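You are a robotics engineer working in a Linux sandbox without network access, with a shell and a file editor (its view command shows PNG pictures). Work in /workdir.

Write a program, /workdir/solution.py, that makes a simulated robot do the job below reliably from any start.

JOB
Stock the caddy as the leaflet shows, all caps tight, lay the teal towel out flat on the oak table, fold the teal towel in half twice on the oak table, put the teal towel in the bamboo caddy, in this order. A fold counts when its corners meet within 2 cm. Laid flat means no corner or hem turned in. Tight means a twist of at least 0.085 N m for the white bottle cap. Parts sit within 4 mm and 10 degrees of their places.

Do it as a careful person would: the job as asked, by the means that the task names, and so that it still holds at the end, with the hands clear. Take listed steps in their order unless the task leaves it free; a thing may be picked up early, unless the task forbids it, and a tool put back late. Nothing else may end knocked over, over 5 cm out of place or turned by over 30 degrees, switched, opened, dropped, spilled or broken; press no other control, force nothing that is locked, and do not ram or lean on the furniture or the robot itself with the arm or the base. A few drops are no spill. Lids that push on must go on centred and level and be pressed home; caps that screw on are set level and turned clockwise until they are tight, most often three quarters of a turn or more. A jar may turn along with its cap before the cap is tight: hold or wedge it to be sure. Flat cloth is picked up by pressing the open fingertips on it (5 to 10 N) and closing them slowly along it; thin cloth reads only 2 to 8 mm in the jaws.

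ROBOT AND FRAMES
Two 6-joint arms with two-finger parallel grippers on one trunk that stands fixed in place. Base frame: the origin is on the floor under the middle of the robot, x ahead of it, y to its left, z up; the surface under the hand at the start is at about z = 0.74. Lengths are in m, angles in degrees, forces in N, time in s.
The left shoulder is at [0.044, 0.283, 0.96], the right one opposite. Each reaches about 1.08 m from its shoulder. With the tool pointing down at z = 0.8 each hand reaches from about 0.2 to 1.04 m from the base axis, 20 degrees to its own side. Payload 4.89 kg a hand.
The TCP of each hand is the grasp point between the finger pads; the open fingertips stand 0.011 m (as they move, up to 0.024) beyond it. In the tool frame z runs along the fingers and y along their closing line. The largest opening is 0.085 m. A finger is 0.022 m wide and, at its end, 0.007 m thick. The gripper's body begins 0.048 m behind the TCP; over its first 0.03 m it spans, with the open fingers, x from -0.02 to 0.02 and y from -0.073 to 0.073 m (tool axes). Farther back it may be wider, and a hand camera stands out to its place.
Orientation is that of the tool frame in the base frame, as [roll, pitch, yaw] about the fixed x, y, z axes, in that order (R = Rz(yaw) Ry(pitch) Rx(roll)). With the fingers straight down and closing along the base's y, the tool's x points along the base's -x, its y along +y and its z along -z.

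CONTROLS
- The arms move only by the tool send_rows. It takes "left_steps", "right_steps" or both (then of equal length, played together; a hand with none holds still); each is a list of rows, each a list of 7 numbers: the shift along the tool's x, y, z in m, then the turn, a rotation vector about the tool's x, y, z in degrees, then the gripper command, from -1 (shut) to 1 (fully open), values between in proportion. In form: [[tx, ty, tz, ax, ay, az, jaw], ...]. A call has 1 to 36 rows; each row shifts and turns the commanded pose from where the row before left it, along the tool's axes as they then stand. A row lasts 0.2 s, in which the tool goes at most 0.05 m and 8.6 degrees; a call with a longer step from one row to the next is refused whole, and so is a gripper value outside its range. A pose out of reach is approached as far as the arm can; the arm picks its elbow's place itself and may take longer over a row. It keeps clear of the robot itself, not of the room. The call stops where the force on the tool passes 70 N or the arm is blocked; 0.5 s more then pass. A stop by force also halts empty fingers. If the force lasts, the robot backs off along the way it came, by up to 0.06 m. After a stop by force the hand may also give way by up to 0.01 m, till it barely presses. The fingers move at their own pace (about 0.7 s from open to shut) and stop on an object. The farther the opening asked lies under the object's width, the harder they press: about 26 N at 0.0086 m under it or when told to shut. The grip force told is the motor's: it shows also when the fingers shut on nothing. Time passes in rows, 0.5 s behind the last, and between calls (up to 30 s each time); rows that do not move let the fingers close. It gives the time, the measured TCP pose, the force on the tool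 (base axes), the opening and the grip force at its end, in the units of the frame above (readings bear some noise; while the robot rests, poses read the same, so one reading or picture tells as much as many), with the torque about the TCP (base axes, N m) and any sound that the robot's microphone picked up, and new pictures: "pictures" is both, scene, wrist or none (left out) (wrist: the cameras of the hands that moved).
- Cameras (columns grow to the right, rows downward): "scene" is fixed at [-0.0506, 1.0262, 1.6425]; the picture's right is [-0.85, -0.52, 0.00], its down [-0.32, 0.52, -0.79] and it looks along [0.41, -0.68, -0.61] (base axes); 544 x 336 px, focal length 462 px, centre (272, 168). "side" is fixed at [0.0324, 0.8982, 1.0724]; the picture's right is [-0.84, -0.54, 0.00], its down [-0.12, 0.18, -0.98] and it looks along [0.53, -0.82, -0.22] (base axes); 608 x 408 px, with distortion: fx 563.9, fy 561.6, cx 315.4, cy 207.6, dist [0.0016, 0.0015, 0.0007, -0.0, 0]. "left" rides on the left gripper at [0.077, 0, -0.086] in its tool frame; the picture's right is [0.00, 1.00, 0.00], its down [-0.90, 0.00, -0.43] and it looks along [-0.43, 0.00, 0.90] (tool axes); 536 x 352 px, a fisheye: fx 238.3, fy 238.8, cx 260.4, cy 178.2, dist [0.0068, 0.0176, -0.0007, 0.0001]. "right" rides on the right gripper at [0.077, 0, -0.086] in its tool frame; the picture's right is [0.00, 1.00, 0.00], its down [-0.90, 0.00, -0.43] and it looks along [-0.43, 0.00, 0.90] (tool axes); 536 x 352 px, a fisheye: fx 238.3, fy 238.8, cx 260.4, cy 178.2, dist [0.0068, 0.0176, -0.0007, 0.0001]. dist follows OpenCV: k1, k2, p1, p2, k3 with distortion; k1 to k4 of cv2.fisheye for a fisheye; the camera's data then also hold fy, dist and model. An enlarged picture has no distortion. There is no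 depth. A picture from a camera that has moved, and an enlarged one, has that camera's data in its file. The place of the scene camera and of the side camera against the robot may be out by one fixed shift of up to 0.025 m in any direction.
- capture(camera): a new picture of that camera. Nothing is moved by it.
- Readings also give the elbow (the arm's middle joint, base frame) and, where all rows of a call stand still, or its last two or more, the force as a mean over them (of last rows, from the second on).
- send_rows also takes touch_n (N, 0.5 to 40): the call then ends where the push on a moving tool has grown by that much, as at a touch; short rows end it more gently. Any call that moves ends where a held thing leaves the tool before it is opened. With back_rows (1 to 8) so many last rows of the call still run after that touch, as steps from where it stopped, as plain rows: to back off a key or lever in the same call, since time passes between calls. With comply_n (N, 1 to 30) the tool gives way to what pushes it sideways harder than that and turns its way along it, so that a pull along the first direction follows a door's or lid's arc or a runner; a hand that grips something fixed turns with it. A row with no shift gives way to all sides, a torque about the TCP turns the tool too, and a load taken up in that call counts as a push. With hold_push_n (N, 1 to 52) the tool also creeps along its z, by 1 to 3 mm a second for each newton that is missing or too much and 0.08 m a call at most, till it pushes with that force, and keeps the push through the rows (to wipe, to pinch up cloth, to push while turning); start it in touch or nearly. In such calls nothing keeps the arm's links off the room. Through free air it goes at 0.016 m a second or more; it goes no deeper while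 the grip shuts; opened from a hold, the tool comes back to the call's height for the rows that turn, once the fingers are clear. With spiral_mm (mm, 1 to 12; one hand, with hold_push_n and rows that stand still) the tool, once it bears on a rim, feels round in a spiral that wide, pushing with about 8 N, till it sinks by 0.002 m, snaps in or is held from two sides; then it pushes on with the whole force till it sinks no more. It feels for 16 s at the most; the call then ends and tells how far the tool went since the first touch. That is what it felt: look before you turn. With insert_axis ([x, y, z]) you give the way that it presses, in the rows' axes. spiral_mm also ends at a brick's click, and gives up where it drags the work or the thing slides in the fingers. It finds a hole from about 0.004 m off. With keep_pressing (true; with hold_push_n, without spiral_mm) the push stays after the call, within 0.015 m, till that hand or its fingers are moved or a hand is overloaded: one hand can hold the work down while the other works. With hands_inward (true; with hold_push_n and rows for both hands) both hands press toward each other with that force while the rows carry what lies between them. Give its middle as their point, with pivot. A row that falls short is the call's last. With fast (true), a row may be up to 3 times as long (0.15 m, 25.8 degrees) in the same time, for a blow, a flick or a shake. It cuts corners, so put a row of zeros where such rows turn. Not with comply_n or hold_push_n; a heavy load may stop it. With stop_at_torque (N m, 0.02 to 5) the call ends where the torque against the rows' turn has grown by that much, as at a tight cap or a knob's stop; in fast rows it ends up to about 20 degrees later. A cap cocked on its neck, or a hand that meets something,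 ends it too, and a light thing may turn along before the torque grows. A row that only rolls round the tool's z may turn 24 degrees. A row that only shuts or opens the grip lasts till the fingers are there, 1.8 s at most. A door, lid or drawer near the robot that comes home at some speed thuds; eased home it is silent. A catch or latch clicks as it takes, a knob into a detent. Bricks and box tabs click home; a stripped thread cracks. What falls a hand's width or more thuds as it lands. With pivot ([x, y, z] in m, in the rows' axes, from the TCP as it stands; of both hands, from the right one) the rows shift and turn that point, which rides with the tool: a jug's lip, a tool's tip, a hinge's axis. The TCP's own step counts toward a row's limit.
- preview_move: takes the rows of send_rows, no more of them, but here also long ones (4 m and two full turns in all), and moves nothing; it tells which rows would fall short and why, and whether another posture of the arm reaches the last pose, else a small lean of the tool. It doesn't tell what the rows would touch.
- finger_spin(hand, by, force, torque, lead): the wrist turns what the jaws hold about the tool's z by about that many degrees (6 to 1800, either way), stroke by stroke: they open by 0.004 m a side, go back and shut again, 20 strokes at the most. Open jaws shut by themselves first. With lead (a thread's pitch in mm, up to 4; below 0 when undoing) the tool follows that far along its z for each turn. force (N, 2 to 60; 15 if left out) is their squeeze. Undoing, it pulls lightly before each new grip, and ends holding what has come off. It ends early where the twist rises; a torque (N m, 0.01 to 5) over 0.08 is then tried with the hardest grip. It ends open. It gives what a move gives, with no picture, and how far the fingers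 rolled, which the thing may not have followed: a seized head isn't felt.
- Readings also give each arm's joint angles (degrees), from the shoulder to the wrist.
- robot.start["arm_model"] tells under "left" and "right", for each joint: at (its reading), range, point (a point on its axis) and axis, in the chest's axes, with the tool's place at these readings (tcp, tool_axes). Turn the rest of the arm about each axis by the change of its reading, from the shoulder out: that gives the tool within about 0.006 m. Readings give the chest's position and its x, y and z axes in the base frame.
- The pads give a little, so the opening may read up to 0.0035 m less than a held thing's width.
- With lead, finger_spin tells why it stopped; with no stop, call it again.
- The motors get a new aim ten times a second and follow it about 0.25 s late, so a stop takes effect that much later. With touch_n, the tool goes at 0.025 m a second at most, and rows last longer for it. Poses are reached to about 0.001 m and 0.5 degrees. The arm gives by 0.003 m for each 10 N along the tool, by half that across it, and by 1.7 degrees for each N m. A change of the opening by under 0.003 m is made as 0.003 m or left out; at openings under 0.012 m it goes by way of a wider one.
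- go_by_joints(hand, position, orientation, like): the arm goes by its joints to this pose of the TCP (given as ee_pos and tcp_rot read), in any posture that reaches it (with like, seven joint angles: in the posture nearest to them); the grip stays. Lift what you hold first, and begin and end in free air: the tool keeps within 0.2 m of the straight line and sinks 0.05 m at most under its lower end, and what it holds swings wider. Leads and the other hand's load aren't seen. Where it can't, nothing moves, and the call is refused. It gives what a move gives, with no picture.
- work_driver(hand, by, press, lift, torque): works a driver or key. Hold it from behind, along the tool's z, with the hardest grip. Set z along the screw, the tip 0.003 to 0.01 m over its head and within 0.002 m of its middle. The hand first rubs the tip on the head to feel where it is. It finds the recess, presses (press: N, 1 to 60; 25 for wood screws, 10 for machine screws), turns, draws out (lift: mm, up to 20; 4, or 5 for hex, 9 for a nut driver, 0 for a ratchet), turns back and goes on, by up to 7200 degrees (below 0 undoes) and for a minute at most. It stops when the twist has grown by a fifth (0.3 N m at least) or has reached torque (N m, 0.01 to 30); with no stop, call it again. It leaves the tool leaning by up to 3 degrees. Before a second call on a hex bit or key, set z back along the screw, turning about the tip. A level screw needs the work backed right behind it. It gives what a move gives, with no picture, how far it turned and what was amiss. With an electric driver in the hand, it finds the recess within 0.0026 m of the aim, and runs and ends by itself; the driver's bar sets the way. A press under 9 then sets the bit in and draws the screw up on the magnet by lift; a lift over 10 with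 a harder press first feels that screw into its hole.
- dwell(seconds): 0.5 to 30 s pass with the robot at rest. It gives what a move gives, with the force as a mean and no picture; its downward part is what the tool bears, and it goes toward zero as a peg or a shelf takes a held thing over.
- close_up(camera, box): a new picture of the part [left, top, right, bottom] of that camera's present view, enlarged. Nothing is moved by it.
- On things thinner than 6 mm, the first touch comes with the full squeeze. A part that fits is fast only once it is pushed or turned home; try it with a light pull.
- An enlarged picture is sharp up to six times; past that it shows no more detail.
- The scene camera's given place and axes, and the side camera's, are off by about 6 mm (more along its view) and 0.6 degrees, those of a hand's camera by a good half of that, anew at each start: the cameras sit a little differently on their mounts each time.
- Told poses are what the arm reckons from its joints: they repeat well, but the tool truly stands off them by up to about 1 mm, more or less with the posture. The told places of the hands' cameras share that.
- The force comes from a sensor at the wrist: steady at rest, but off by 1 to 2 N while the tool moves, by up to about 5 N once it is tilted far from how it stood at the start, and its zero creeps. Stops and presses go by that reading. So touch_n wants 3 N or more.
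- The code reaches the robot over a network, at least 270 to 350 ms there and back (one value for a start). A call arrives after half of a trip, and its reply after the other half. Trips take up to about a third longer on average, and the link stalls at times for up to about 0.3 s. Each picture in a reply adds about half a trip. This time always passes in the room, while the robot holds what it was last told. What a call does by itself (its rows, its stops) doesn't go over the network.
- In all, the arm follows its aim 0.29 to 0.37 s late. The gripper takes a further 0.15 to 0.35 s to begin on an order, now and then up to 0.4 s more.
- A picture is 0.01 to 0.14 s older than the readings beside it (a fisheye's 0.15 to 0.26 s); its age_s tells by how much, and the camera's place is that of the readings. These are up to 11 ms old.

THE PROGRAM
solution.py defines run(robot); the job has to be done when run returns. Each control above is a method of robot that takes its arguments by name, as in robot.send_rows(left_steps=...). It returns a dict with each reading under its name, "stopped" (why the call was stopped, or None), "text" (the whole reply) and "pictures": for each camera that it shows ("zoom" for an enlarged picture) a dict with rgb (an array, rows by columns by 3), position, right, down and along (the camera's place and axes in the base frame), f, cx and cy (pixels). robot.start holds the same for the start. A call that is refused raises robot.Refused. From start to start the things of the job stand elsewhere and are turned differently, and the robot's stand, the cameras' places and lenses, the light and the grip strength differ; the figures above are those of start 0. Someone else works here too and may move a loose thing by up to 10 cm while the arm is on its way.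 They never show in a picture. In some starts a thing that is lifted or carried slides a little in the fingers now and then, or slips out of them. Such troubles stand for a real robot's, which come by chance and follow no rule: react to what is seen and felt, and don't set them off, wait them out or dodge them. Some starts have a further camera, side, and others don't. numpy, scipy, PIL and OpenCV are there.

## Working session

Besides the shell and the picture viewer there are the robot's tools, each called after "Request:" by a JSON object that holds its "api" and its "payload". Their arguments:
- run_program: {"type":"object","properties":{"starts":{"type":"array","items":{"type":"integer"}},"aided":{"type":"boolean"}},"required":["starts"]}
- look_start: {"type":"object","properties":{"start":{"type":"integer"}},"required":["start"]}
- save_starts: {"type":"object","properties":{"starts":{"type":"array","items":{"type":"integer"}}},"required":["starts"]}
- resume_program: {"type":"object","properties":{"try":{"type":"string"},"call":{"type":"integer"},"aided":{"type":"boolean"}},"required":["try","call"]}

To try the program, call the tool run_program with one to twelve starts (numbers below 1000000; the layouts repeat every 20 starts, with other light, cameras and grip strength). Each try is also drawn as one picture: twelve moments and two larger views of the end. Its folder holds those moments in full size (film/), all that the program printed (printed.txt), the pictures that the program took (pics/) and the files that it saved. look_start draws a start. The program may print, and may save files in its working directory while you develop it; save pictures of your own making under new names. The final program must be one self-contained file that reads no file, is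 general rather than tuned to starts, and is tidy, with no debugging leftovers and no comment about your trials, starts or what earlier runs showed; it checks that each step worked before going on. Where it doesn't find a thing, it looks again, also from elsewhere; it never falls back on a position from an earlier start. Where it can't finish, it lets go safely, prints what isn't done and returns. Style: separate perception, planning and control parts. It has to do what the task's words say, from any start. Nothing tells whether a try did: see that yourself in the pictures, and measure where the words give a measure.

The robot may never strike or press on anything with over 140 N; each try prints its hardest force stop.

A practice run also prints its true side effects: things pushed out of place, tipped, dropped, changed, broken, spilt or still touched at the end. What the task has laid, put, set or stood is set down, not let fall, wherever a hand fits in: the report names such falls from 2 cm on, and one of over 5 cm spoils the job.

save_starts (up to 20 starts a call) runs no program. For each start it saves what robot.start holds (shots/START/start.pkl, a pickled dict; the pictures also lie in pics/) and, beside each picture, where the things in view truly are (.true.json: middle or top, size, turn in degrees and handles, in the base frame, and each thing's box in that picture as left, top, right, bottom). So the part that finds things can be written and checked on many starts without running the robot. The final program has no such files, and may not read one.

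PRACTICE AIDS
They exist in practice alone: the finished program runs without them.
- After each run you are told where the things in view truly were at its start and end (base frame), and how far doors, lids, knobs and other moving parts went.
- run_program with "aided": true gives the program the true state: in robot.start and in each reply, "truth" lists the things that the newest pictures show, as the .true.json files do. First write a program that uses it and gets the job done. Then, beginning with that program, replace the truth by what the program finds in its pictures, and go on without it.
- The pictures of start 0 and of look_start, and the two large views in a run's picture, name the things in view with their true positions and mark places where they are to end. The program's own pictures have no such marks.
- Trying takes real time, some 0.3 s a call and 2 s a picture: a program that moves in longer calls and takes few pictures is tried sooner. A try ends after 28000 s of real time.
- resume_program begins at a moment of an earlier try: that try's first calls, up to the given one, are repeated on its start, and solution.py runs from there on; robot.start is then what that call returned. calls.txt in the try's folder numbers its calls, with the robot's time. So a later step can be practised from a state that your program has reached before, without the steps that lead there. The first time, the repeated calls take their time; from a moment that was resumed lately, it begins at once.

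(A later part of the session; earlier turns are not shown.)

```bash
cd /workdir && cat dev/xs.py dev/exp.py dev/dbg.py && cat st.sh lg.sh
```

```text
np.set_printoptions(precision=0, suppress=True, linewidth=200)
mm=lambda x:str((np.array(x)*1000).round().astype(int).tolist()).replace(' ','')
class X(TowelHandler):
    def __init__(s, robot):
        s.rig = Rig(robot); s.ims = []; s.robot = robot; s.order=None
        s.true('right',False); s.place=s.c[:,:2].mean(0)+vec(0.07,-0.07); s.rng=np.random.default_rng(1)
    def true(s, hand='left', keep=True, crop=None):
        rep = s.robot.capture(camera=hand); s.rig.state.update(rep)
        if keep: s.add(rep['pictures'][hand]['rgb'][120:352,95:425])
        t = [t for t in rep['truth'] if t['name'] == 'teal towel']
        if t: s.c = np.array(t[0]['own_corners'])
        if s.order is None: s.order=np.argsort(s.c[:,2])
        return s.c[s.order]
    def add(s, rgb):
        k = min(300 / rgb.shape[1], 210 / rgb.shape[0]); im = cv2.resize(rgb, None, fx=k, fy=k, interpolation=cv2.INTER_AREA)
        s.ims.append(np.pad(im, ((0, 210 - im.shape[0]), (0, 300 - im.shape[1]), (0, 0))))
        ims = s.ims + [s.ims[0] * 0] * (-len(s.ims) % 5)
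        cv2.imwrite('x.png', np.vstack([np.hstack(ims[k:k + 5]) for k in range(0, len(ims), 5)])[..., ::-1])
    def over(s,keep=True):
        rig=s.rig; o=vec(s.place+vec(0.007,0),TABLE_Z+0.27)
        rig.travel({'left':(o,downward()),'right':(vec(0.45,-0.52,1.08),downward())},opening=0.085,settle=1)
        v=rig.look('left'); s.o=Outline(v,o,0.25,TABLE_Z+0.02); s.b=s.o.box(vec(0,1)); s.place=s.o.middle
        s.c=np.array([t for t in rig.state['truth'] if t['name']=='teal towel'][0]['own_corners']); c=s.c[s.order]; s.way=fold_way(s.b)
        if keep: p=v.project(at_height(s.b,TABLE_Z+0.015)); lo=np.maximum(p.min(0)-12,0).astype(int); hi=(p.max(0)+12).astype(int); s.add(v.picture['rgb'][lo[1]:hi[1],lo[0]:hi[0]])
        s.spread=max(dist(a[:2],b[:2]) for a in c for b in c)
        return 'spread %.0f '%(1000*s.spread)+mm(np.c_[(c[1:,:2]-c[0,:2])@np.array([-left_of(s.way),s.way]).T,c[1:,2]-c[0,2]])+' box '+mm(dist(s.b,np.roll(s.b,-1,0)))+' r%.3f'%s.o.roughness
    def rel(s,tag,keep=True):
        c=s.true(keep=keep); tip=s.rig.position('left')+tip_length(0)*s.rig.axes('left')[:,2]
        print('  ',tag,'tip z %.0f'%(1000*(tip[2]-TABLE_Z)),'corners(across,along,z over table)',mm(np.c_[(c[:,:2]-tip[:2])@np.array([-left_of(s.way),s.way]).T,c[:,2]-TABLE_Z]))
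    def transfer(s,sign,lead,across,opening,push,lean,stations,release='smooth',show=True,back=0,slide=0,top=0.08,rp=7):
        rig=s.rig; b=s.b; way=s.way; d=sign*way; m=b.mean(0); edge=(b[:2] if sign>0 else b[2:]).mean(0)
        p=edge-lead*d+across*left_of(way); yaw=bearing(way)-90
        if sign==2: sign=1; d=unit(way+left_of(way)); p=b[1]-lead*d+across*left_of(d); yaw=bearing(d)-90
        s.pinch({'left':Pinch(p,yaw,opening,push,lean)}); w=rig.width('left')
        if show: s.rel('pinched w%.4f'%w)
        goal=p+(vec(0.5,-0.08)-m)
        P=[fingertips_at(goal+a*d,z,leaned(d,l)@downward(yaw)) for a,z,l in stations]
        rig.move({'left':[rig.raised('left',TABLE_Z+0.2),(at_height(P[0][0],TABLE_Z+0.22),P[0][1])]},step=0.025,settle=1)
        if show: s.rel('hang')
        rig.move({'left':P},step=0.015)
        if show: s.rel('low')
        rig.try_move({'left':[(rig.position('left')+vec(-back*d,-0.04),None)]},touch_n=6)
        if show: s.rel('down')
        if release=='smooth':
            rig.aims['left']=top; rig._send({'left':[[0,sign*slide/8,0,0,0,0,rig._jaw(o)] for o in np.linspace(rig.width('left'),top,9)[1:]]},hold_push_n=rp)
            if show: s.rel('open')
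            rig.move({'left':[rig.raised('left',TRAVEL_Z+0.03)]},step=0.025)
        else: s.let_go(['left'],release)
        s.place=vec(0.5,-0.08); r=s.over(); print(r,'w%.4f'%w,'off',mm((s.b.mean(0)-vec(0.5,-0.08))@np.array([-left_of(way),way]).T),'turn %.0f'%wrap(bearing(s.way)-bearing(way)))
def run(robot):
    x=X(robot); print(x.over())
    for k,lead in enumerate((0.054,0.058,0.05,0.054)):
        x.transfer(-1,lead,0.015,0.07,16,0,[(-0.115,0.14,0),(-0.115,0.095,0),(-0.05,0.072,-5),(-0.02,0.055,-10),(-0.005,0.04,-10),(0,0.022,0)],show=k<2)
        if x.spread>0.03 or dist(x.b[1],x.b[2])<0.12: break
import builtins, time as _time, pickle as _pickle
np.set_printoptions(precision=4, suppress=True, linewidth=200)
_LOG=[None]; _TRUTH={}; _VIEWS=[]; _T0=_time.time()
_N={'brush':'face brush','jar':'cotton pad jar','bottle':'micellar water bottle','cover':'brush cover','lid':'bamboo jar lid','cap':'white bottle cap'}
def log(*a):
    if _LOG[0] is None: _LOG[0]=open('log.txt','a')
    builtins.print(*a,file=_LOG[0],flush=True)
def print(*a): log('PRINT',*a); builtins.print(*a)
class _Robot:
    def __init__(s,r): s.r=r; s.start=r.start; s.Refused=r.Refused; s.n=0; s._truth(r.start)
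    def _truth(s,rep):
        for t in rep.get('truth',[]) or []: _TRUTH[t['name']+('_top' if 'top' in t else '')]=t
    def __getattr__(s,name):
        def call(**k):
            rep=getattr(s.r,name)(**k); s.n+=1; s._truth(rep)
            if name=='preview_move':
                if 'fall short' in rep['text']: log(s.n,'preview',rep['text'][:160].replace('\n',' '))
            elif name=='capture': log(s.n,'look',k['camera'])
            elif name!='close_up':
                hs=[h for h in('left','right') if h+'_steps' in k or k.get('hand')==h]
                o=' '.join(f'{a}={v}' for a,v in k.items() if 'steps' not in a and a!='pictures')
                log(s.n,'t%.0f'%rep['t'],*[f"{h[0]} {np.array(rep[h+'_ee_pos'])} y{wrap(rep[h+'_tcp_rot'][2]-180):.0f} F{rep[h+'_ft_force']} T{rep[h+'_wrist_torque'][2]} w{rep[h+'_grip_width']} g{rep[h+'_gripper_force']}" for h in hs],o,'STOP:'+rep['stopped'][:110] if rep['stopped'] else '',
                    *[l[:150] for l in rep['text'].split('\n') if l and not l.startswith(('left','right','t:','chest','stopped'))])
            return rep
        return call
def _wrap(owner,name,after=None,before=None):
    f=getattr(owner,name) if isinstance(owner,type) else globals()[name]
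    def g(*a,**k):
        if before: before(*a,**k)
        r=f(*a,**k)
        if after: after(r,*a,**k)
        return r
    setattr(owner,name,g) if isinstance(owner,type) else globals().__setitem__(name,g)
def _tp(part):
    t=_TRUTH.get(_N[part.name]); return (np.array(t['centre']),t['tilt']) if t else (np.zeros(3),0)
def _keep(r,rig,hand): _VIEWS.append((rig.robot.n,hand,r.picture,r.tool_pos,r.tool_rot,r.opening,r.mount.lever,r.mount.error.copy(),list(rig.state.get('truth',[]) or [])))
_wrap(Rig,'look',_keep)
def _hold(r,view,hold,*a):
    c,tilt=_tp(hold.part); tc=(c-view.tool_pos)@view.tool_rot; up=downward(0,r.pitch).T@vec(0,0,hold.part.height/2)
    log('   HOLD',hold.part.name,'in',(hold.foot*1000).round(1),'fit',(r.foot*1000).round(1),'p%.1f'%r.pitch,'centre',((r.foot+up)*1000).round(1),'true',(tc*1000).round(1),tilt,'like %.2f'%hold_likeness(view,r))
_wrap(None,'fit_hold',_hold)
def _refit(r,s,view,part,*a):
    f=s.scene.feet[part]; log('   PART',part.name,f,'moved %.4f'%r,'err',((f-_tp(part)[0])[:2]*1000).round(1),'like',likeness(view,part,f,s.scene.others(part)))
_wrap(Stocker,'refit_part',_refit)
def _cad(r,views,*a,**k):
    t=_TRUTH.get('bamboo caddy',dict(centre=[0,0,0],yaw=0)); log('   CADDY err',((r[0].middle-t['centre'][:2])*1000).round(1),'%.1f'%wrap(r[0].yaw-90-t['yaw']),'share %.2f'%r[1],(views[0].mount.error*1000).round(1) if k.get('calibrate') else '')
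_wrap(None,'fit_caddy',_cad)
def _sp(r,views,part,*a,**k): log('   SEARCH',part.name,len(views),[('%.2f'%m,f[:2].round(3).tolist()) for m,f in r[:2]])
_wrap(None,'search_part',_sp)
def _fp(r,views,part,foot,window,standing=()):
    if foot[2]>TABLE_Z+0.005: log('   INCADDY',part.name,r,'err',((r-_tp(part)[0])[:2]*1000).round(1),'like',likeness(views[0],part,r,standing))
_wrap(None,'fit_part',_fp)
def _rel(r,s):
    s.rig.look('left'); b,c=[_TRUTH.get(_N[k],dict(yaw=0,foot_top_z=0)) for k in('bottle','cap')]; log('   CAPREL',b['yaw'],wrap(c['yaw']-b['yaw']),c['foot_top_z'])
_wrap(Stocker,'tighten_cap',_rel)
for _n in('stand','push_on','screw_on','recover','set_aside'): _wrap(Stocker,_n,before=lambda s,*a,_n=_n:log('==',_n,*[p.name for p in a]))
_wrap(Stocker,'press_top',lambda r,*a:log('   PROUD %.4f'%r))
_wrap(Stocker,'choose_grasp',lambda r,*a:log('   GRASP',r))
_wrap(None,'carrying_height',lambda r,*a:log('   CARRY %.3f'%r))
def _tc():
    t=_TRUTH.get('teal towel'); return (np.array(t['own_corners']),t['lies_open']) if t else (np.zeros((4,3)),0)
_PIC=[]
def _outl(r,o,view,middle,half,z):
    c,lo=_tc(); g=Grid.around(middle,min(half,0.27),0.0015); im=np.ascontiguousarray(view.sample(at_height(g.xy,z))[::-1,::-1].clip(0,255).astype(np.uint8))
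    h=min(half,0.27); px=lambda p:(int(round((middle[1]+h-p[1])/0.0015)),int(round((middle[0]+h-p[0])/0.0015)))
    for p in c: cv2.circle(im,px(p),2,(255,255,0),-1)
    for k in o.corners: cv2.putText(im,'%.1f'%k.doubt,px(k.point),0,0.4,(0,0,0),1)
    cv2.putText(im,'%.2f/%.2f'%(o.area/0.09,lo),(4,14),0,0.5,(255,255,255),1)
    _PIC.append((im,px)); cv2.imwrite('o%02d.png'%len(_PIC),im[...,::-1])
    log('   OUTLINE',len(_PIC),'area %.3f'%(o.area/0.09),'open',lo,'whole',o.whole,'flat',o.flat_corners() is not None,c.tolist())
_wrap(Outline,'__init__',_outl)
def _pin(s,pinches,*a,**k):
    if not _PIC: return
    im,px=_PIC[-1]
    for h,p in pinches.items():
        d=p.opening/2*heading(p.yaw+90); cv2.line(im,px(p.point-d),px(p.point+d),(255,0,0) if h=='right' else (0,0,255),2)
    cv2.imwrite('o%02d.png'%len(_PIC),im[...,::-1])
_wrap(TowelHandler,'pinch',before=_pin)
for _n in('pull','spread','recover','fold_first','fold_second','stow','fetch','shake_out'):
    if hasattr(TowelHandler,_n): _wrap(TowelHandler,_n,before=lambda s,*a,_n=_n:log('==',_n,a[-1] if _n in('pull','spread') else ''))
def _spread(c): return max(dist(a[:2],b[:2]) for a in c for b in c)
_mm=lambda x:str((np.array(x)*1000).round().astype(int).tolist()).replace(' ','')
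_H=[None]
_wrap(TowelHandler,'__init__',lambda r,s,*a:_H.__setitem__(0,s))
def _fits(r,f,o,b):
    s=_H[0]; c,_=_tc(); sides=dist(b,np.roll(b,-1,0)); tail=['box',_mm(sides),'f%.2f r%.3f'%(o.area/sides[::2].mean()/sides[1::2].mean(),o.roughness),'ok' if r else 'NO']
    if f is STRIP:
        L,R=c[_ID[:2]],c[_ID[2:]]; tag='FOLD1'; log('  ',tag,'L',_mm(L[1]-L[0]),'R',_mm(R[1]-R[0]),*tail)
    else:
        tag='FOLD2' if f is SQUARE else 'STOW'; c=c[np.array(_ID)[[0,1,3,2]]]; way=unit(b[0]+b[1]-b[2]-b[3])
        log('  ',tag,'spread %.0f/%.0f'%(1000*_spread(c),1000*max(dist(a,b) for a in c for b in c)),_mm(np.c_[(c[1:,:2]-c[0,:2])@np.array([-left_of(way),way]).T,c[1:,2]-c[0,2]]),*tail,
            *(['mid',_mm((b.mean(0)-s.scene.caddy.place(TRAY[0]))@s.scene.caddy.axes.T)] if tag!='FOLD2' else []))
    _zoom(s,b,tag)
_wrap(Fold,'fits',_fits)
def _pl(r,s,hand,pinch,layers,*a): log('   LAYERS',layers,r,_W[0],a)
_W=[0]; _wrap(TowelHandler,'pinch',lambda r,s,p,*a,**k:_W.__setitem__(0,[(s.rig.width(h),s.rig.squeeze(h)) for h in p])); _wrap(TowelHandler,'pinch_layers',_pl)
def _hang(r,s,hands):
    if _HANG[0] and s.rig.position('left')[2]>TABLE_Z+0.15:
        _HANG[0]=0; s.rig.look('right'); c,_=_tc(); L,R=c[_ID[:2]],c[_ID[2:]]; log('   HANG',_mm(c[_ID,2]-TABLE_Z))
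def _pinched(r,s,p,*a,**k):
    if _HANG[0] and len(p)==2:
        o=[]
        for h,ids in(('left',_ID[:2]),('right',_ID[2:])):
            v=s.rig.look(h); c,_=_tc(); o.append(_mm(c[ids,0]-s.rig.position(h)[0]))
        log('   PINCHED',*o,_W[0],'regrip',_RG[0]); _RG[0]=0
_RG=[0]; _wrap(Rig,'grip',lambda r,s,h,o,**k:_RG.__setitem__(0,_RG[0]+(o==0.02)*(_HANG[0])))
_HANG=[0];  _wrap(TowelHandler,'fold_first',before=lambda *a:_HANG.__setitem__(0,1))
def _zoom(s,b,tag):
    v=_LAST[0]; p=v.project(at_height(b,TABLE_Z+0.015)); lo=np.maximum(p.min(0)-15,0); hi=np.minimum(p.max(0)+15,(535,351))
    try: z=s.rig.robot.close_up(camera=_CAM[0],box=[int(x) for x in(*lo,*hi)])['pictures']['zoom']
    except Exception as e: log('zoom',e); return
    cv2.imwrite('z%s_%d.png'%(tag,len(_PIC)),z['rgb'][...,::-1]); _VIEWS.append((s.rig.robot.n,'zoom'+tag,z,v.tool_pos,v.tool_rot,v.opening,v.mount.lever,v.mount.error.copy(),list(_TRUTH.values())))
_LAST=[None]; _ID=[0,1,2,3]
def _ids(s,seen):
    c,_=_tc(); log('   FLAT err',_mm([p-c[dist(c[:,:2],p).argmin(),:2] for p in seen]),'sides',_mm(dist(seen,np.roll(seen,-1,0)))); o=np.argsort(-c[:,1]).reshape(2,2); _ID[:]=[int(k) for h in o for k in h[np.argsort(-c[h,0])]]
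_wrap(TowelHandler,'fold_first',before=_ids)
_CAM=['right']; _wrap(Rig,'look',lambda r,rig,h:(_LAST.__setitem__(0,r),_CAM.__setitem__(0,h)))
_wrap(None,'corner_near',lambda r,v,e,*a:log('   CORNER',r,'vs expected',((r-e)*1000).round(),'vs true',min((((r-c[:2])*1000).round().tolist() for c in _tc()[0]),key=np.linalg.norm)))
_wrap(None,'work_spot',lambda r,*a:log('   SPOT',r))
_wrap(None,'spreading_options',lambda r,*a:log('   OPTS',[('%.2f'%c,w) for c,p,w in r[:4]]))
_CL=[1,None]
def _clear(rig,paths,*a,**k):
    if _H[0] is None: return
    sc=_H[0].scene
    for h,ps in paths.items():
        p0,ax=rig.position(h),rig.axes(h)
        for p,a_ in ps:
            p=p0 if p is None else p; ax=ax if a_ is None else a_
            for t in(0.5,1):
                pts=p0+t*(p-p0)+hand_points(rig.aims[h])@ax.T
                c=min(np.hypot(np.maximum(dist(pts[:,:2],f[:2])-q.radius,0),np.maximum(pts[:,2]-f[2]-q.height,0)).min() for q,f in sc.others())
                if c<_CL[0]: _CL[:]=[c,(rig.robot.n,h,p.round(3))]
            p0=p
_wrap(Rig,'try_move',before=_clear)
_run=run
def run(robot):
    try: _run(_Robot(robot))
    except Exception:
        import traceback; log(traceback.format_exc()); builtins.print(traceback.format_exc()[-300:])
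    finally:
        _pickle.dump(_VIEWS,open('views.pkl','wb')); log('   CLEAR %.3f'%_CL[0],_CL[1]); log('real %.0f s'%(_time.time()-_T0))
        for k,t in _TRUTH.items():
            if k in _N.values(): log('END',k,t['centre'],t['tilt'],t['foot_top_z'])
#!/bin/bash
# st.sh RUN pattern width
for d in runs/$1_start*; do echo "${d#*_start}: $(grep -c '== spread\|== pull' $d/log.txt) moves"; grep -E "${2:-FOLD|STOW|PRINT|Error}" $d/log.txt | sed -E 's/ +/ /g' | cut -c1-${3:-200}; done
#!/bin/bash
# lg.sh RUN_START [from to width]
f=$1; [ -f "$f" ] || f=$(ls -d runs/*_start$1* | tail -1)/log.txt
sed -E 's/ +/ /g; s/STOP:stopped in row ([0-9]+) \((left|right) hand\): the force on the tool ch[^;]*/TOUCH/; s/np.float64//g; s/array//g; s/(\.[0-9]{4})[0-9]+/\1/g; s/hold_push_n/push/; s/touch_n/tch/' "$f" | sed -n "${2:-1},${3:-\$}p" | cut -c1-${4:-170}
```

```bash
cd /workdir && cat src/a_head.py src/h_ctrl.py src/k_run.py
```

```text
"""Stock the caddy, then flatten the teal towel, fold it twice and lay it in the caddy's tray.

The file has five parts: what is known about the things, perception, planning, control, and the
job's steps, which tie the others together. Lengths are in m, angles in degrees, forces in N.
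"""
import copy
import itertools
from dataclasses import dataclass, field

import cv2
import numpy as np
from scipy import ndimage
from scipy.spatial.transform import Rotation

# ======================================================================================
# The things of the job
# ======================================================================================

TABLE_Z = 0.74
CADDY_TOP_Z = TABLE_Z + 0.032
CADDY_FLOOR_Z = TABLE_Z + 0.010
TOWEL_SIDE = 0.30

# Rectangles (middle, half sizes) in the caddy's frame, whose x runs from the tray to the pockets.
CADDY_BODY = ((0.0, 0.0), (0.145, 0.105))
TRAY = ((-0.040, 0.0), (0.097, 0.097))
POCKETS = {
    "brush": ((0.105, -0.070), (0.0132, 0.0132)),
    "jar": ((0.105, 0.0), (0.0302, 0.0302)),
    "bottle": ((0.105, 0.066), (0.0232, 0.0232)),
}


@dataclass(frozen=True)
class Part:
    """A solid of revolution that stands on its foot."""
    name: str
    profile: tuple       # (radius, height) from the foot to the top
    rims: tuple          # which points of the profile are sharp rims
    face: int            # which of them bounds the face that shows from above
    tint: tuple          # that face's log(G/R) and log(B/G)
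    grip_height: float   # of the grasp point over the foot
    grip_width: float

    @property
    def tinted(self):
        """Whether its flanks stand out from wood by their colour."""
        return self.name in ("brush", "bottle", "cover")

    @property
    def height(self):
        return self.profile[-1][1]

    @property
    def radius(self):
        return max(radius for radius, _ in self.profile)


BRUSH = Part("brush", ((0.011, 0.0), (0.011, 0.045), (0.0095, 0.060), (0.013, 0.077), (0.0108, 0.077),
                       (0.0108, 0.092), (0.008, 0.094)), (0, 3, 4, 5), 5, (-0.05, -0.07), 0.060, 0.025)
JAR = Part("jar", ((0.028, 0.0), (0.028, 0.059), (0.0255, 0.059), (0.0255, 0.0655), (0.0233, 0.0665)),
           (0, 1, 3, 4), 4, (-0.03, -0.05), 0.055, 0.056)
BOTTLE = Part("bottle", ((0.021, 0.0), (0.021, 0.079), (0.009, 0.091), (0.009, 0.102)),
              (0, 1, 2, 3), 1, (0.25, 0.08), 0.068, 0.042)
COVER = Part("cover", ((0.014, 0.0), (0.0138, 0.025), (0.011, 0.027)), (0, 1), 1, (-0.48, 0.13), 0.030, 0.028)
LID = Part("lid", ((0.029, 0.0), (0.0288, 0.014)), (0, 1), 1, (-0.21, -0.35), 0.0225, 0.058)
CAP = Part("cap", ((0.0125, 0.0), (0.0125, 0.018)), (0, 1), 1, (-0.03, -0.04), 0.0265, 0.025)

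BODIES = (BRUSH, JAR, BOTTLE)
CLOSURES = (COVER, LID, CAP)
# The body that each closure goes on, and the height of its foot over that body's when it is home.
SEATS = {COVER: (BRUSH, 0.075), LID: (JAR, 0.058), CAP: (BOTTLE, 0.090)}
CAP_TWIST = 0.14      # N m at the wrist: a margin over the 0.085 that counts as tight


class Setback(Exception):
    """A step did not go as it should."""


# ======================================================================================
# Geometry
# ======================================================================================

def vec(*items):
    return np.hstack(items).astype(float)


def unit(v):
    return v / (np.linalg.norm(v, axis=-1, keepdims=True) + 1e-12)


def dist(a, b):
    return np.linalg.norm(np.subtract(a, b), axis=-1)


def cross2(a, b):
    return a[..., 0] * b[..., 1] - a[..., 1] * b[..., 0]


def left_of(d):
    return np.stack([-d[..., 1], d[..., 0]], -1)


def heading(degrees):
    return np.stack([np.cos(np.radians(degrees)), np.sin(np.radians(degrees))], -1)


def bearing(d):
    return np.degrees(np.arctan2(d[..., 1], d[..., 0]))


def wrap(degrees, period=360):
    return (degrees + period / 2) % period - period / 2


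def at_height(xy, z):
    xy = np.asarray(xy, float)
    return np.concatenate([xy[..., :2], np.full(xy.shape[:-1] + (1,), float(z))], -1)


def turn(axis, degrees):
    return Rotation.from_rotvec(np.multiply(axis, degrees), degrees=True).as_matrix()


def downward(yaw=0.0, pitch=0.0):
    """Tool axes with the fingers down; at yaw 0 they close along y, with the camera nearest the robot."""
    return turn((0, 0, 1), yaw) @ turn((0, 1, 0), pitch) @ np.diag([-1.0, 1.0, -1.0])


def yaw_of(axes):
    return wrap(bearing(axes[:2, 1]) - 90)


def tip_length(opening):
    """How far the fingertips stand beyond the grasp point."""
    return 0.024 - 0.013 * (opening / 0.085) ** 2.5


class Grid:
    """Square cells over a rectangle of the base frame's x-y plane; rows run along x."""

    def __init__(self, low, high, cell):
        self.low, self.cell = vec(low), cell
        axes = [np.arange(a, b + cell / 2, cell) for a, b in zip(low, high)]
        self.xy = np.stack(np.meshgrid(*axes, indexing="ij"), -1)
        self.shape = self.xy.shape[:2]

    @classmethod
    def around(cls, middle, half, cell):
        return cls(vec(middle[:2]) - half, vec(middle[:2]) + half, cell)

    def read(self, values, xy):
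        """The values at these places; outside, those of the nearest cell."""
        index = np.clip(np.rint((xy - self.low) / self.cell).astype(int), 0, np.subtract(self.shape, 1))
        return values[index[..., 0], index[..., 1]]

    def offsets(self, radius):
        """The offsets of a square kernel's cells from its middle."""
        steps = np.arange(-int(radius / self.cell) - 1, int(radius / self.cell) + 2) * self.cell
        return np.stack(np.meshgrid(steps, steps, indexing="ij"), -1)

    def ring_mean(self, values, inner, outer):
        r = np.linalg.norm(self.offsets(outer), axis=-1)
        kernel = ((r >= inner) & (r <= outer)).astype(np.float32)
        return cv2.filter2D(values.astype(np.float32), -1, kernel / kernel.sum())


@dataclass
class Caddy:
    middle: np.ndarray
    yaw: float

    @property
    def axes(self):
        return np.array([heading(self.yaw), heading(self.yaw + 90)])

    def place(self, local):
        return self.middle + np.asarray(local) @ self.axes

    def pocket(self, part):
        return self.place(POCKETS[part.name][0])

    def gap(self, xy):
        """The distance of these places from the caddy's outside, 0 within it."""
        local = np.abs((xy - self.middle) @ self.axes.T)
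        return np.linalg.norm(np.maximum(local - CADDY_BODY[1], 0), axis=-1)


@dataclass
class Hold:
    """How a part sits in the hand: its foot in the tool's frame, and the tool's pitch that sets it upright."""
    part: Part
    foot: np.ndarray
    pitch: float

    def pose_for(self, foot, yaw):
        axes = downward(yaw, self.pitch)
        return foot - axes @ self.foot, axes


# ======================================================================================
# Control
# ======================================================================================

class Rig:
    """The two arms, their grippers and their cameras."""

    def __init__(self, robot):
        self.robot, self.state = robot, dict(robot.start)
        self.aims = {hand: 0.0 if self.squeeze(hand) > 5 else self.width(hand) for hand in SHOULDERS}
        self.mounts = {}
        self.stopped, self.heard = None, ""

    def position(self, hand):
        return np.array(self.state[hand + "_ee_pos"])

    def axes(self, hand):
        return Rotation.from_euler("xyz", self.state[hand + "_tcp_rot"], degrees=True).as_matrix()

    def width(self, hand):
        return self.state[hand + "_grip_width"]

    def squeeze(self, hand):
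        return self.state[hand + "_gripper_force"]

    def force(self, hand):
        return np.array(self.state[hand + "_ft_force"])

    def twist(self, hand):
        return self.state[hand + "_wrist_torque"][2]

    def look(self, hand):
        reply = self.robot.capture(camera=hand)
        self.state.update(reply)
        picture = reply["pictures"][hand]
        mount = self.mounts.setdefault(hand, Mount(picture, self.position(hand)))
        return View(picture, self.position(hand), self.axes(hand), self.width(hand), mount)

    def _jaw(self, opening):
        return float(np.clip(opening / 0.0425 - 1, -1, 1))

    def _rows(self, paths, step, spin):
        """Rows through each hand's poses, in step with one another; and the poses where they end.

        A pose is (position, axes), with None for what stays. The yaw never passes 180 degrees, where the wrist ends.
        """
        poses = {hand: (self.position(hand), self.axes(hand)) for hand in paths}
        rows = {hand: [] for hand in paths}
        for goals in zip(*paths.values()):
            legs, count = {}, 1
            for hand, (position, axes) in zip(paths, goals):
                start, start_axes = poses[hand]
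                position, axes = start if position is None else position, start_axes if axes is None else axes
                swing = yaw_of(axes) - yaw_of(start_axes)
                tilt = Rotation.from_matrix(start_axes.T @ turn((0, 0, 1), -swing) @ axes).as_rotvec(degrees=True)
                legs[hand] = (start, start_axes, position - start, swing, tilt)
                count = max(count, dist(position, start) / step, (abs(swing) + np.linalg.norm(tilt)) / spin)
            count = int(np.ceil(count))
            for hand, (start, start_axes, shift, swing, tilt) in legs.items():
                before = start_axes
                for share in np.arange(1, count + 1) / count:
                    after = turn((0, 0, 1), swing * share) @ start_axes @ turn(tilt, share)
                    rotation = Rotation.from_matrix(before.T @ after).as_rotvec(degrees=True)
                    rows[hand].append(vec(shift / count @ before, rotation, self._jaw(self.aims[hand])).tolist())
                    before = after
                poses[hand] = (start + shift, before)
        return rows, poses

    def _send(self, rows, **options):
        self.heard = ""
        for first in range(0, max(map(len, rows.values())), 36):
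            reply = self.robot.send_rows(**{hand + "_steps": steps[first:first + 36] for hand, steps in rows.items()},
                                         pictures="none", **options)
            self.state.update(reply)
            self.stopped = reply["stopped"]
            self.heard += " ".join(line for line in reply["text"].splitlines() if line.startswith("heard"))
            if self.stopped:
                break

    def try_move(self, paths, opening=None, step=0.045, spin=8.0, settle=0, **options):
        """Moves the hands through their poses; tells whether they arrived."""
        if opening is not None:
            self.aims.update(dict.fromkeys(paths, opening))
        rows, ends = self._rows(paths, step, spin)
        for hand in rows:
            rows[hand] += [[0.0] * 6 + [self._jaw(self.aims[hand])]] * settle
        self._send(rows, **options)
        if not self.stopped and 0.004 < self._miss(ends) < 0.02:
            # An arm that was pressing on something ends short by as much as it had given.
            self._send(self._rows({hand: [end] for hand, end in ends.items()}, step, spin)[0], **options)
        return not self.stopped and self._miss(ends) < 0.008

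    def _miss(self, poses):
        """How far the hands stand from these poses; a turn counts as the shift it gives a point 0.08 m away."""
        return max(max(dist(self.position(hand), position),
                       0.08 * Rotation.from_matrix(self.axes(hand).T @ axes).magnitude())
                   for hand, (position, axes) in poses.items())

    def move(self, paths, **options):
        if not self.try_move(paths, **options):
            raise Setback(self.stopped or "a pose was out of reach")

    def reaches(self, paths):
        rows, _ = self._rows(paths, step=0.2, spin=45)
        reply = self.robot.preview_move(**{hand + "_steps": steps for hand, steps in rows.items()})
        return "fall short" not in reply["text"]

    def grip(self, hands, opening, stages=1, **options):
        self.aims.update(dict.fromkeys(hands, opening))
        self._send({hand: [[0.0] * 6 + [self._jaw(width)]
                           for width in np.linspace(self.width(hand), opening, stages + 1)[1:]]
                    for hand in hands}, **options)

    def press(self, hands, force, rows=3, **options):
        """Pushes along the tools with this force."""
        self._send({hand: [[0.0] * 6 + [self._jaw(self.aims[hand])]] * rows for hand in hands},
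                   hold_push_n=force, **options)

    def roll(self, hand, degrees, spin, **options):
        """Turns the tool about its own axis, clockwise from behind; gives how far it went."""
        count, before = int(np.ceil(abs(degrees) / spin)), yaw_of(self.axes(hand))
        self._send({hand: [[0, 0, 0, 0, 0, float(degrees / count), self._jaw(self.aims[hand])]] * count}, **options)
        return before - yaw_of(self.axes(hand))

    def raised(self, hand, z):
        """The hand's pose at this height, if that is higher than it stands."""
        return at_height(self.position(hand), max(z, self.position(hand)[2])), None

    def travel(self, goals, **options):
        """Brings empty hands to their poses over the top of everything."""
        if options.get("opening") is not None and any(self.position(hand)[2] < TRAVEL_Z - 0.02 for hand in goals):
            self.move({hand: [self.raised(hand, TRAVEL_Z)] for hand in goals})
        self.move({hand: [self.raised(hand, TRAVEL_Z), (at_height(position, max(position[2], TRAVEL_Z)), axes),
                          (position, None)] for hand, (position, axes) in goals.items()}, **options)


# ======================================================================================
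# The job
# ======================================================================================

def withdraw(rig, worker):
    """Sets down whatever is still held, opens the hands and takes them clear."""
    try:
        if worker:
            worker.recover()
    except (Setback, rig.robot.Refused) as problem:
        print("setback:", problem)
    rig.grip(SIDES, 0.085)
    rig.try_move({hand: [rig.raised(hand, TRAVEL_Z + 0.05), PARKED[hand]] for hand in SIDES})


def run(robot):
    rig, worker = Rig(robot), None
    to_do = ["stock the caddy", "lay the towel flat, fold it twice and put it in the caddy"]
    try:
        scene = persist(lambda: survey(rig), 2, lambda: None)
        worker = Stocker(rig, scene)
        worker.stock()
        del to_do[0]
        worker = TowelHandler(rig, scene)
        persist(worker.fold_and_stow, 4, worker.recover)
        worker = None
        print("done")
    except (Setback, robot.Refused) as problem:
        print(f"not done: {'; '.join(to_do)} ({problem})")
    withdraw(rig, worker)
```

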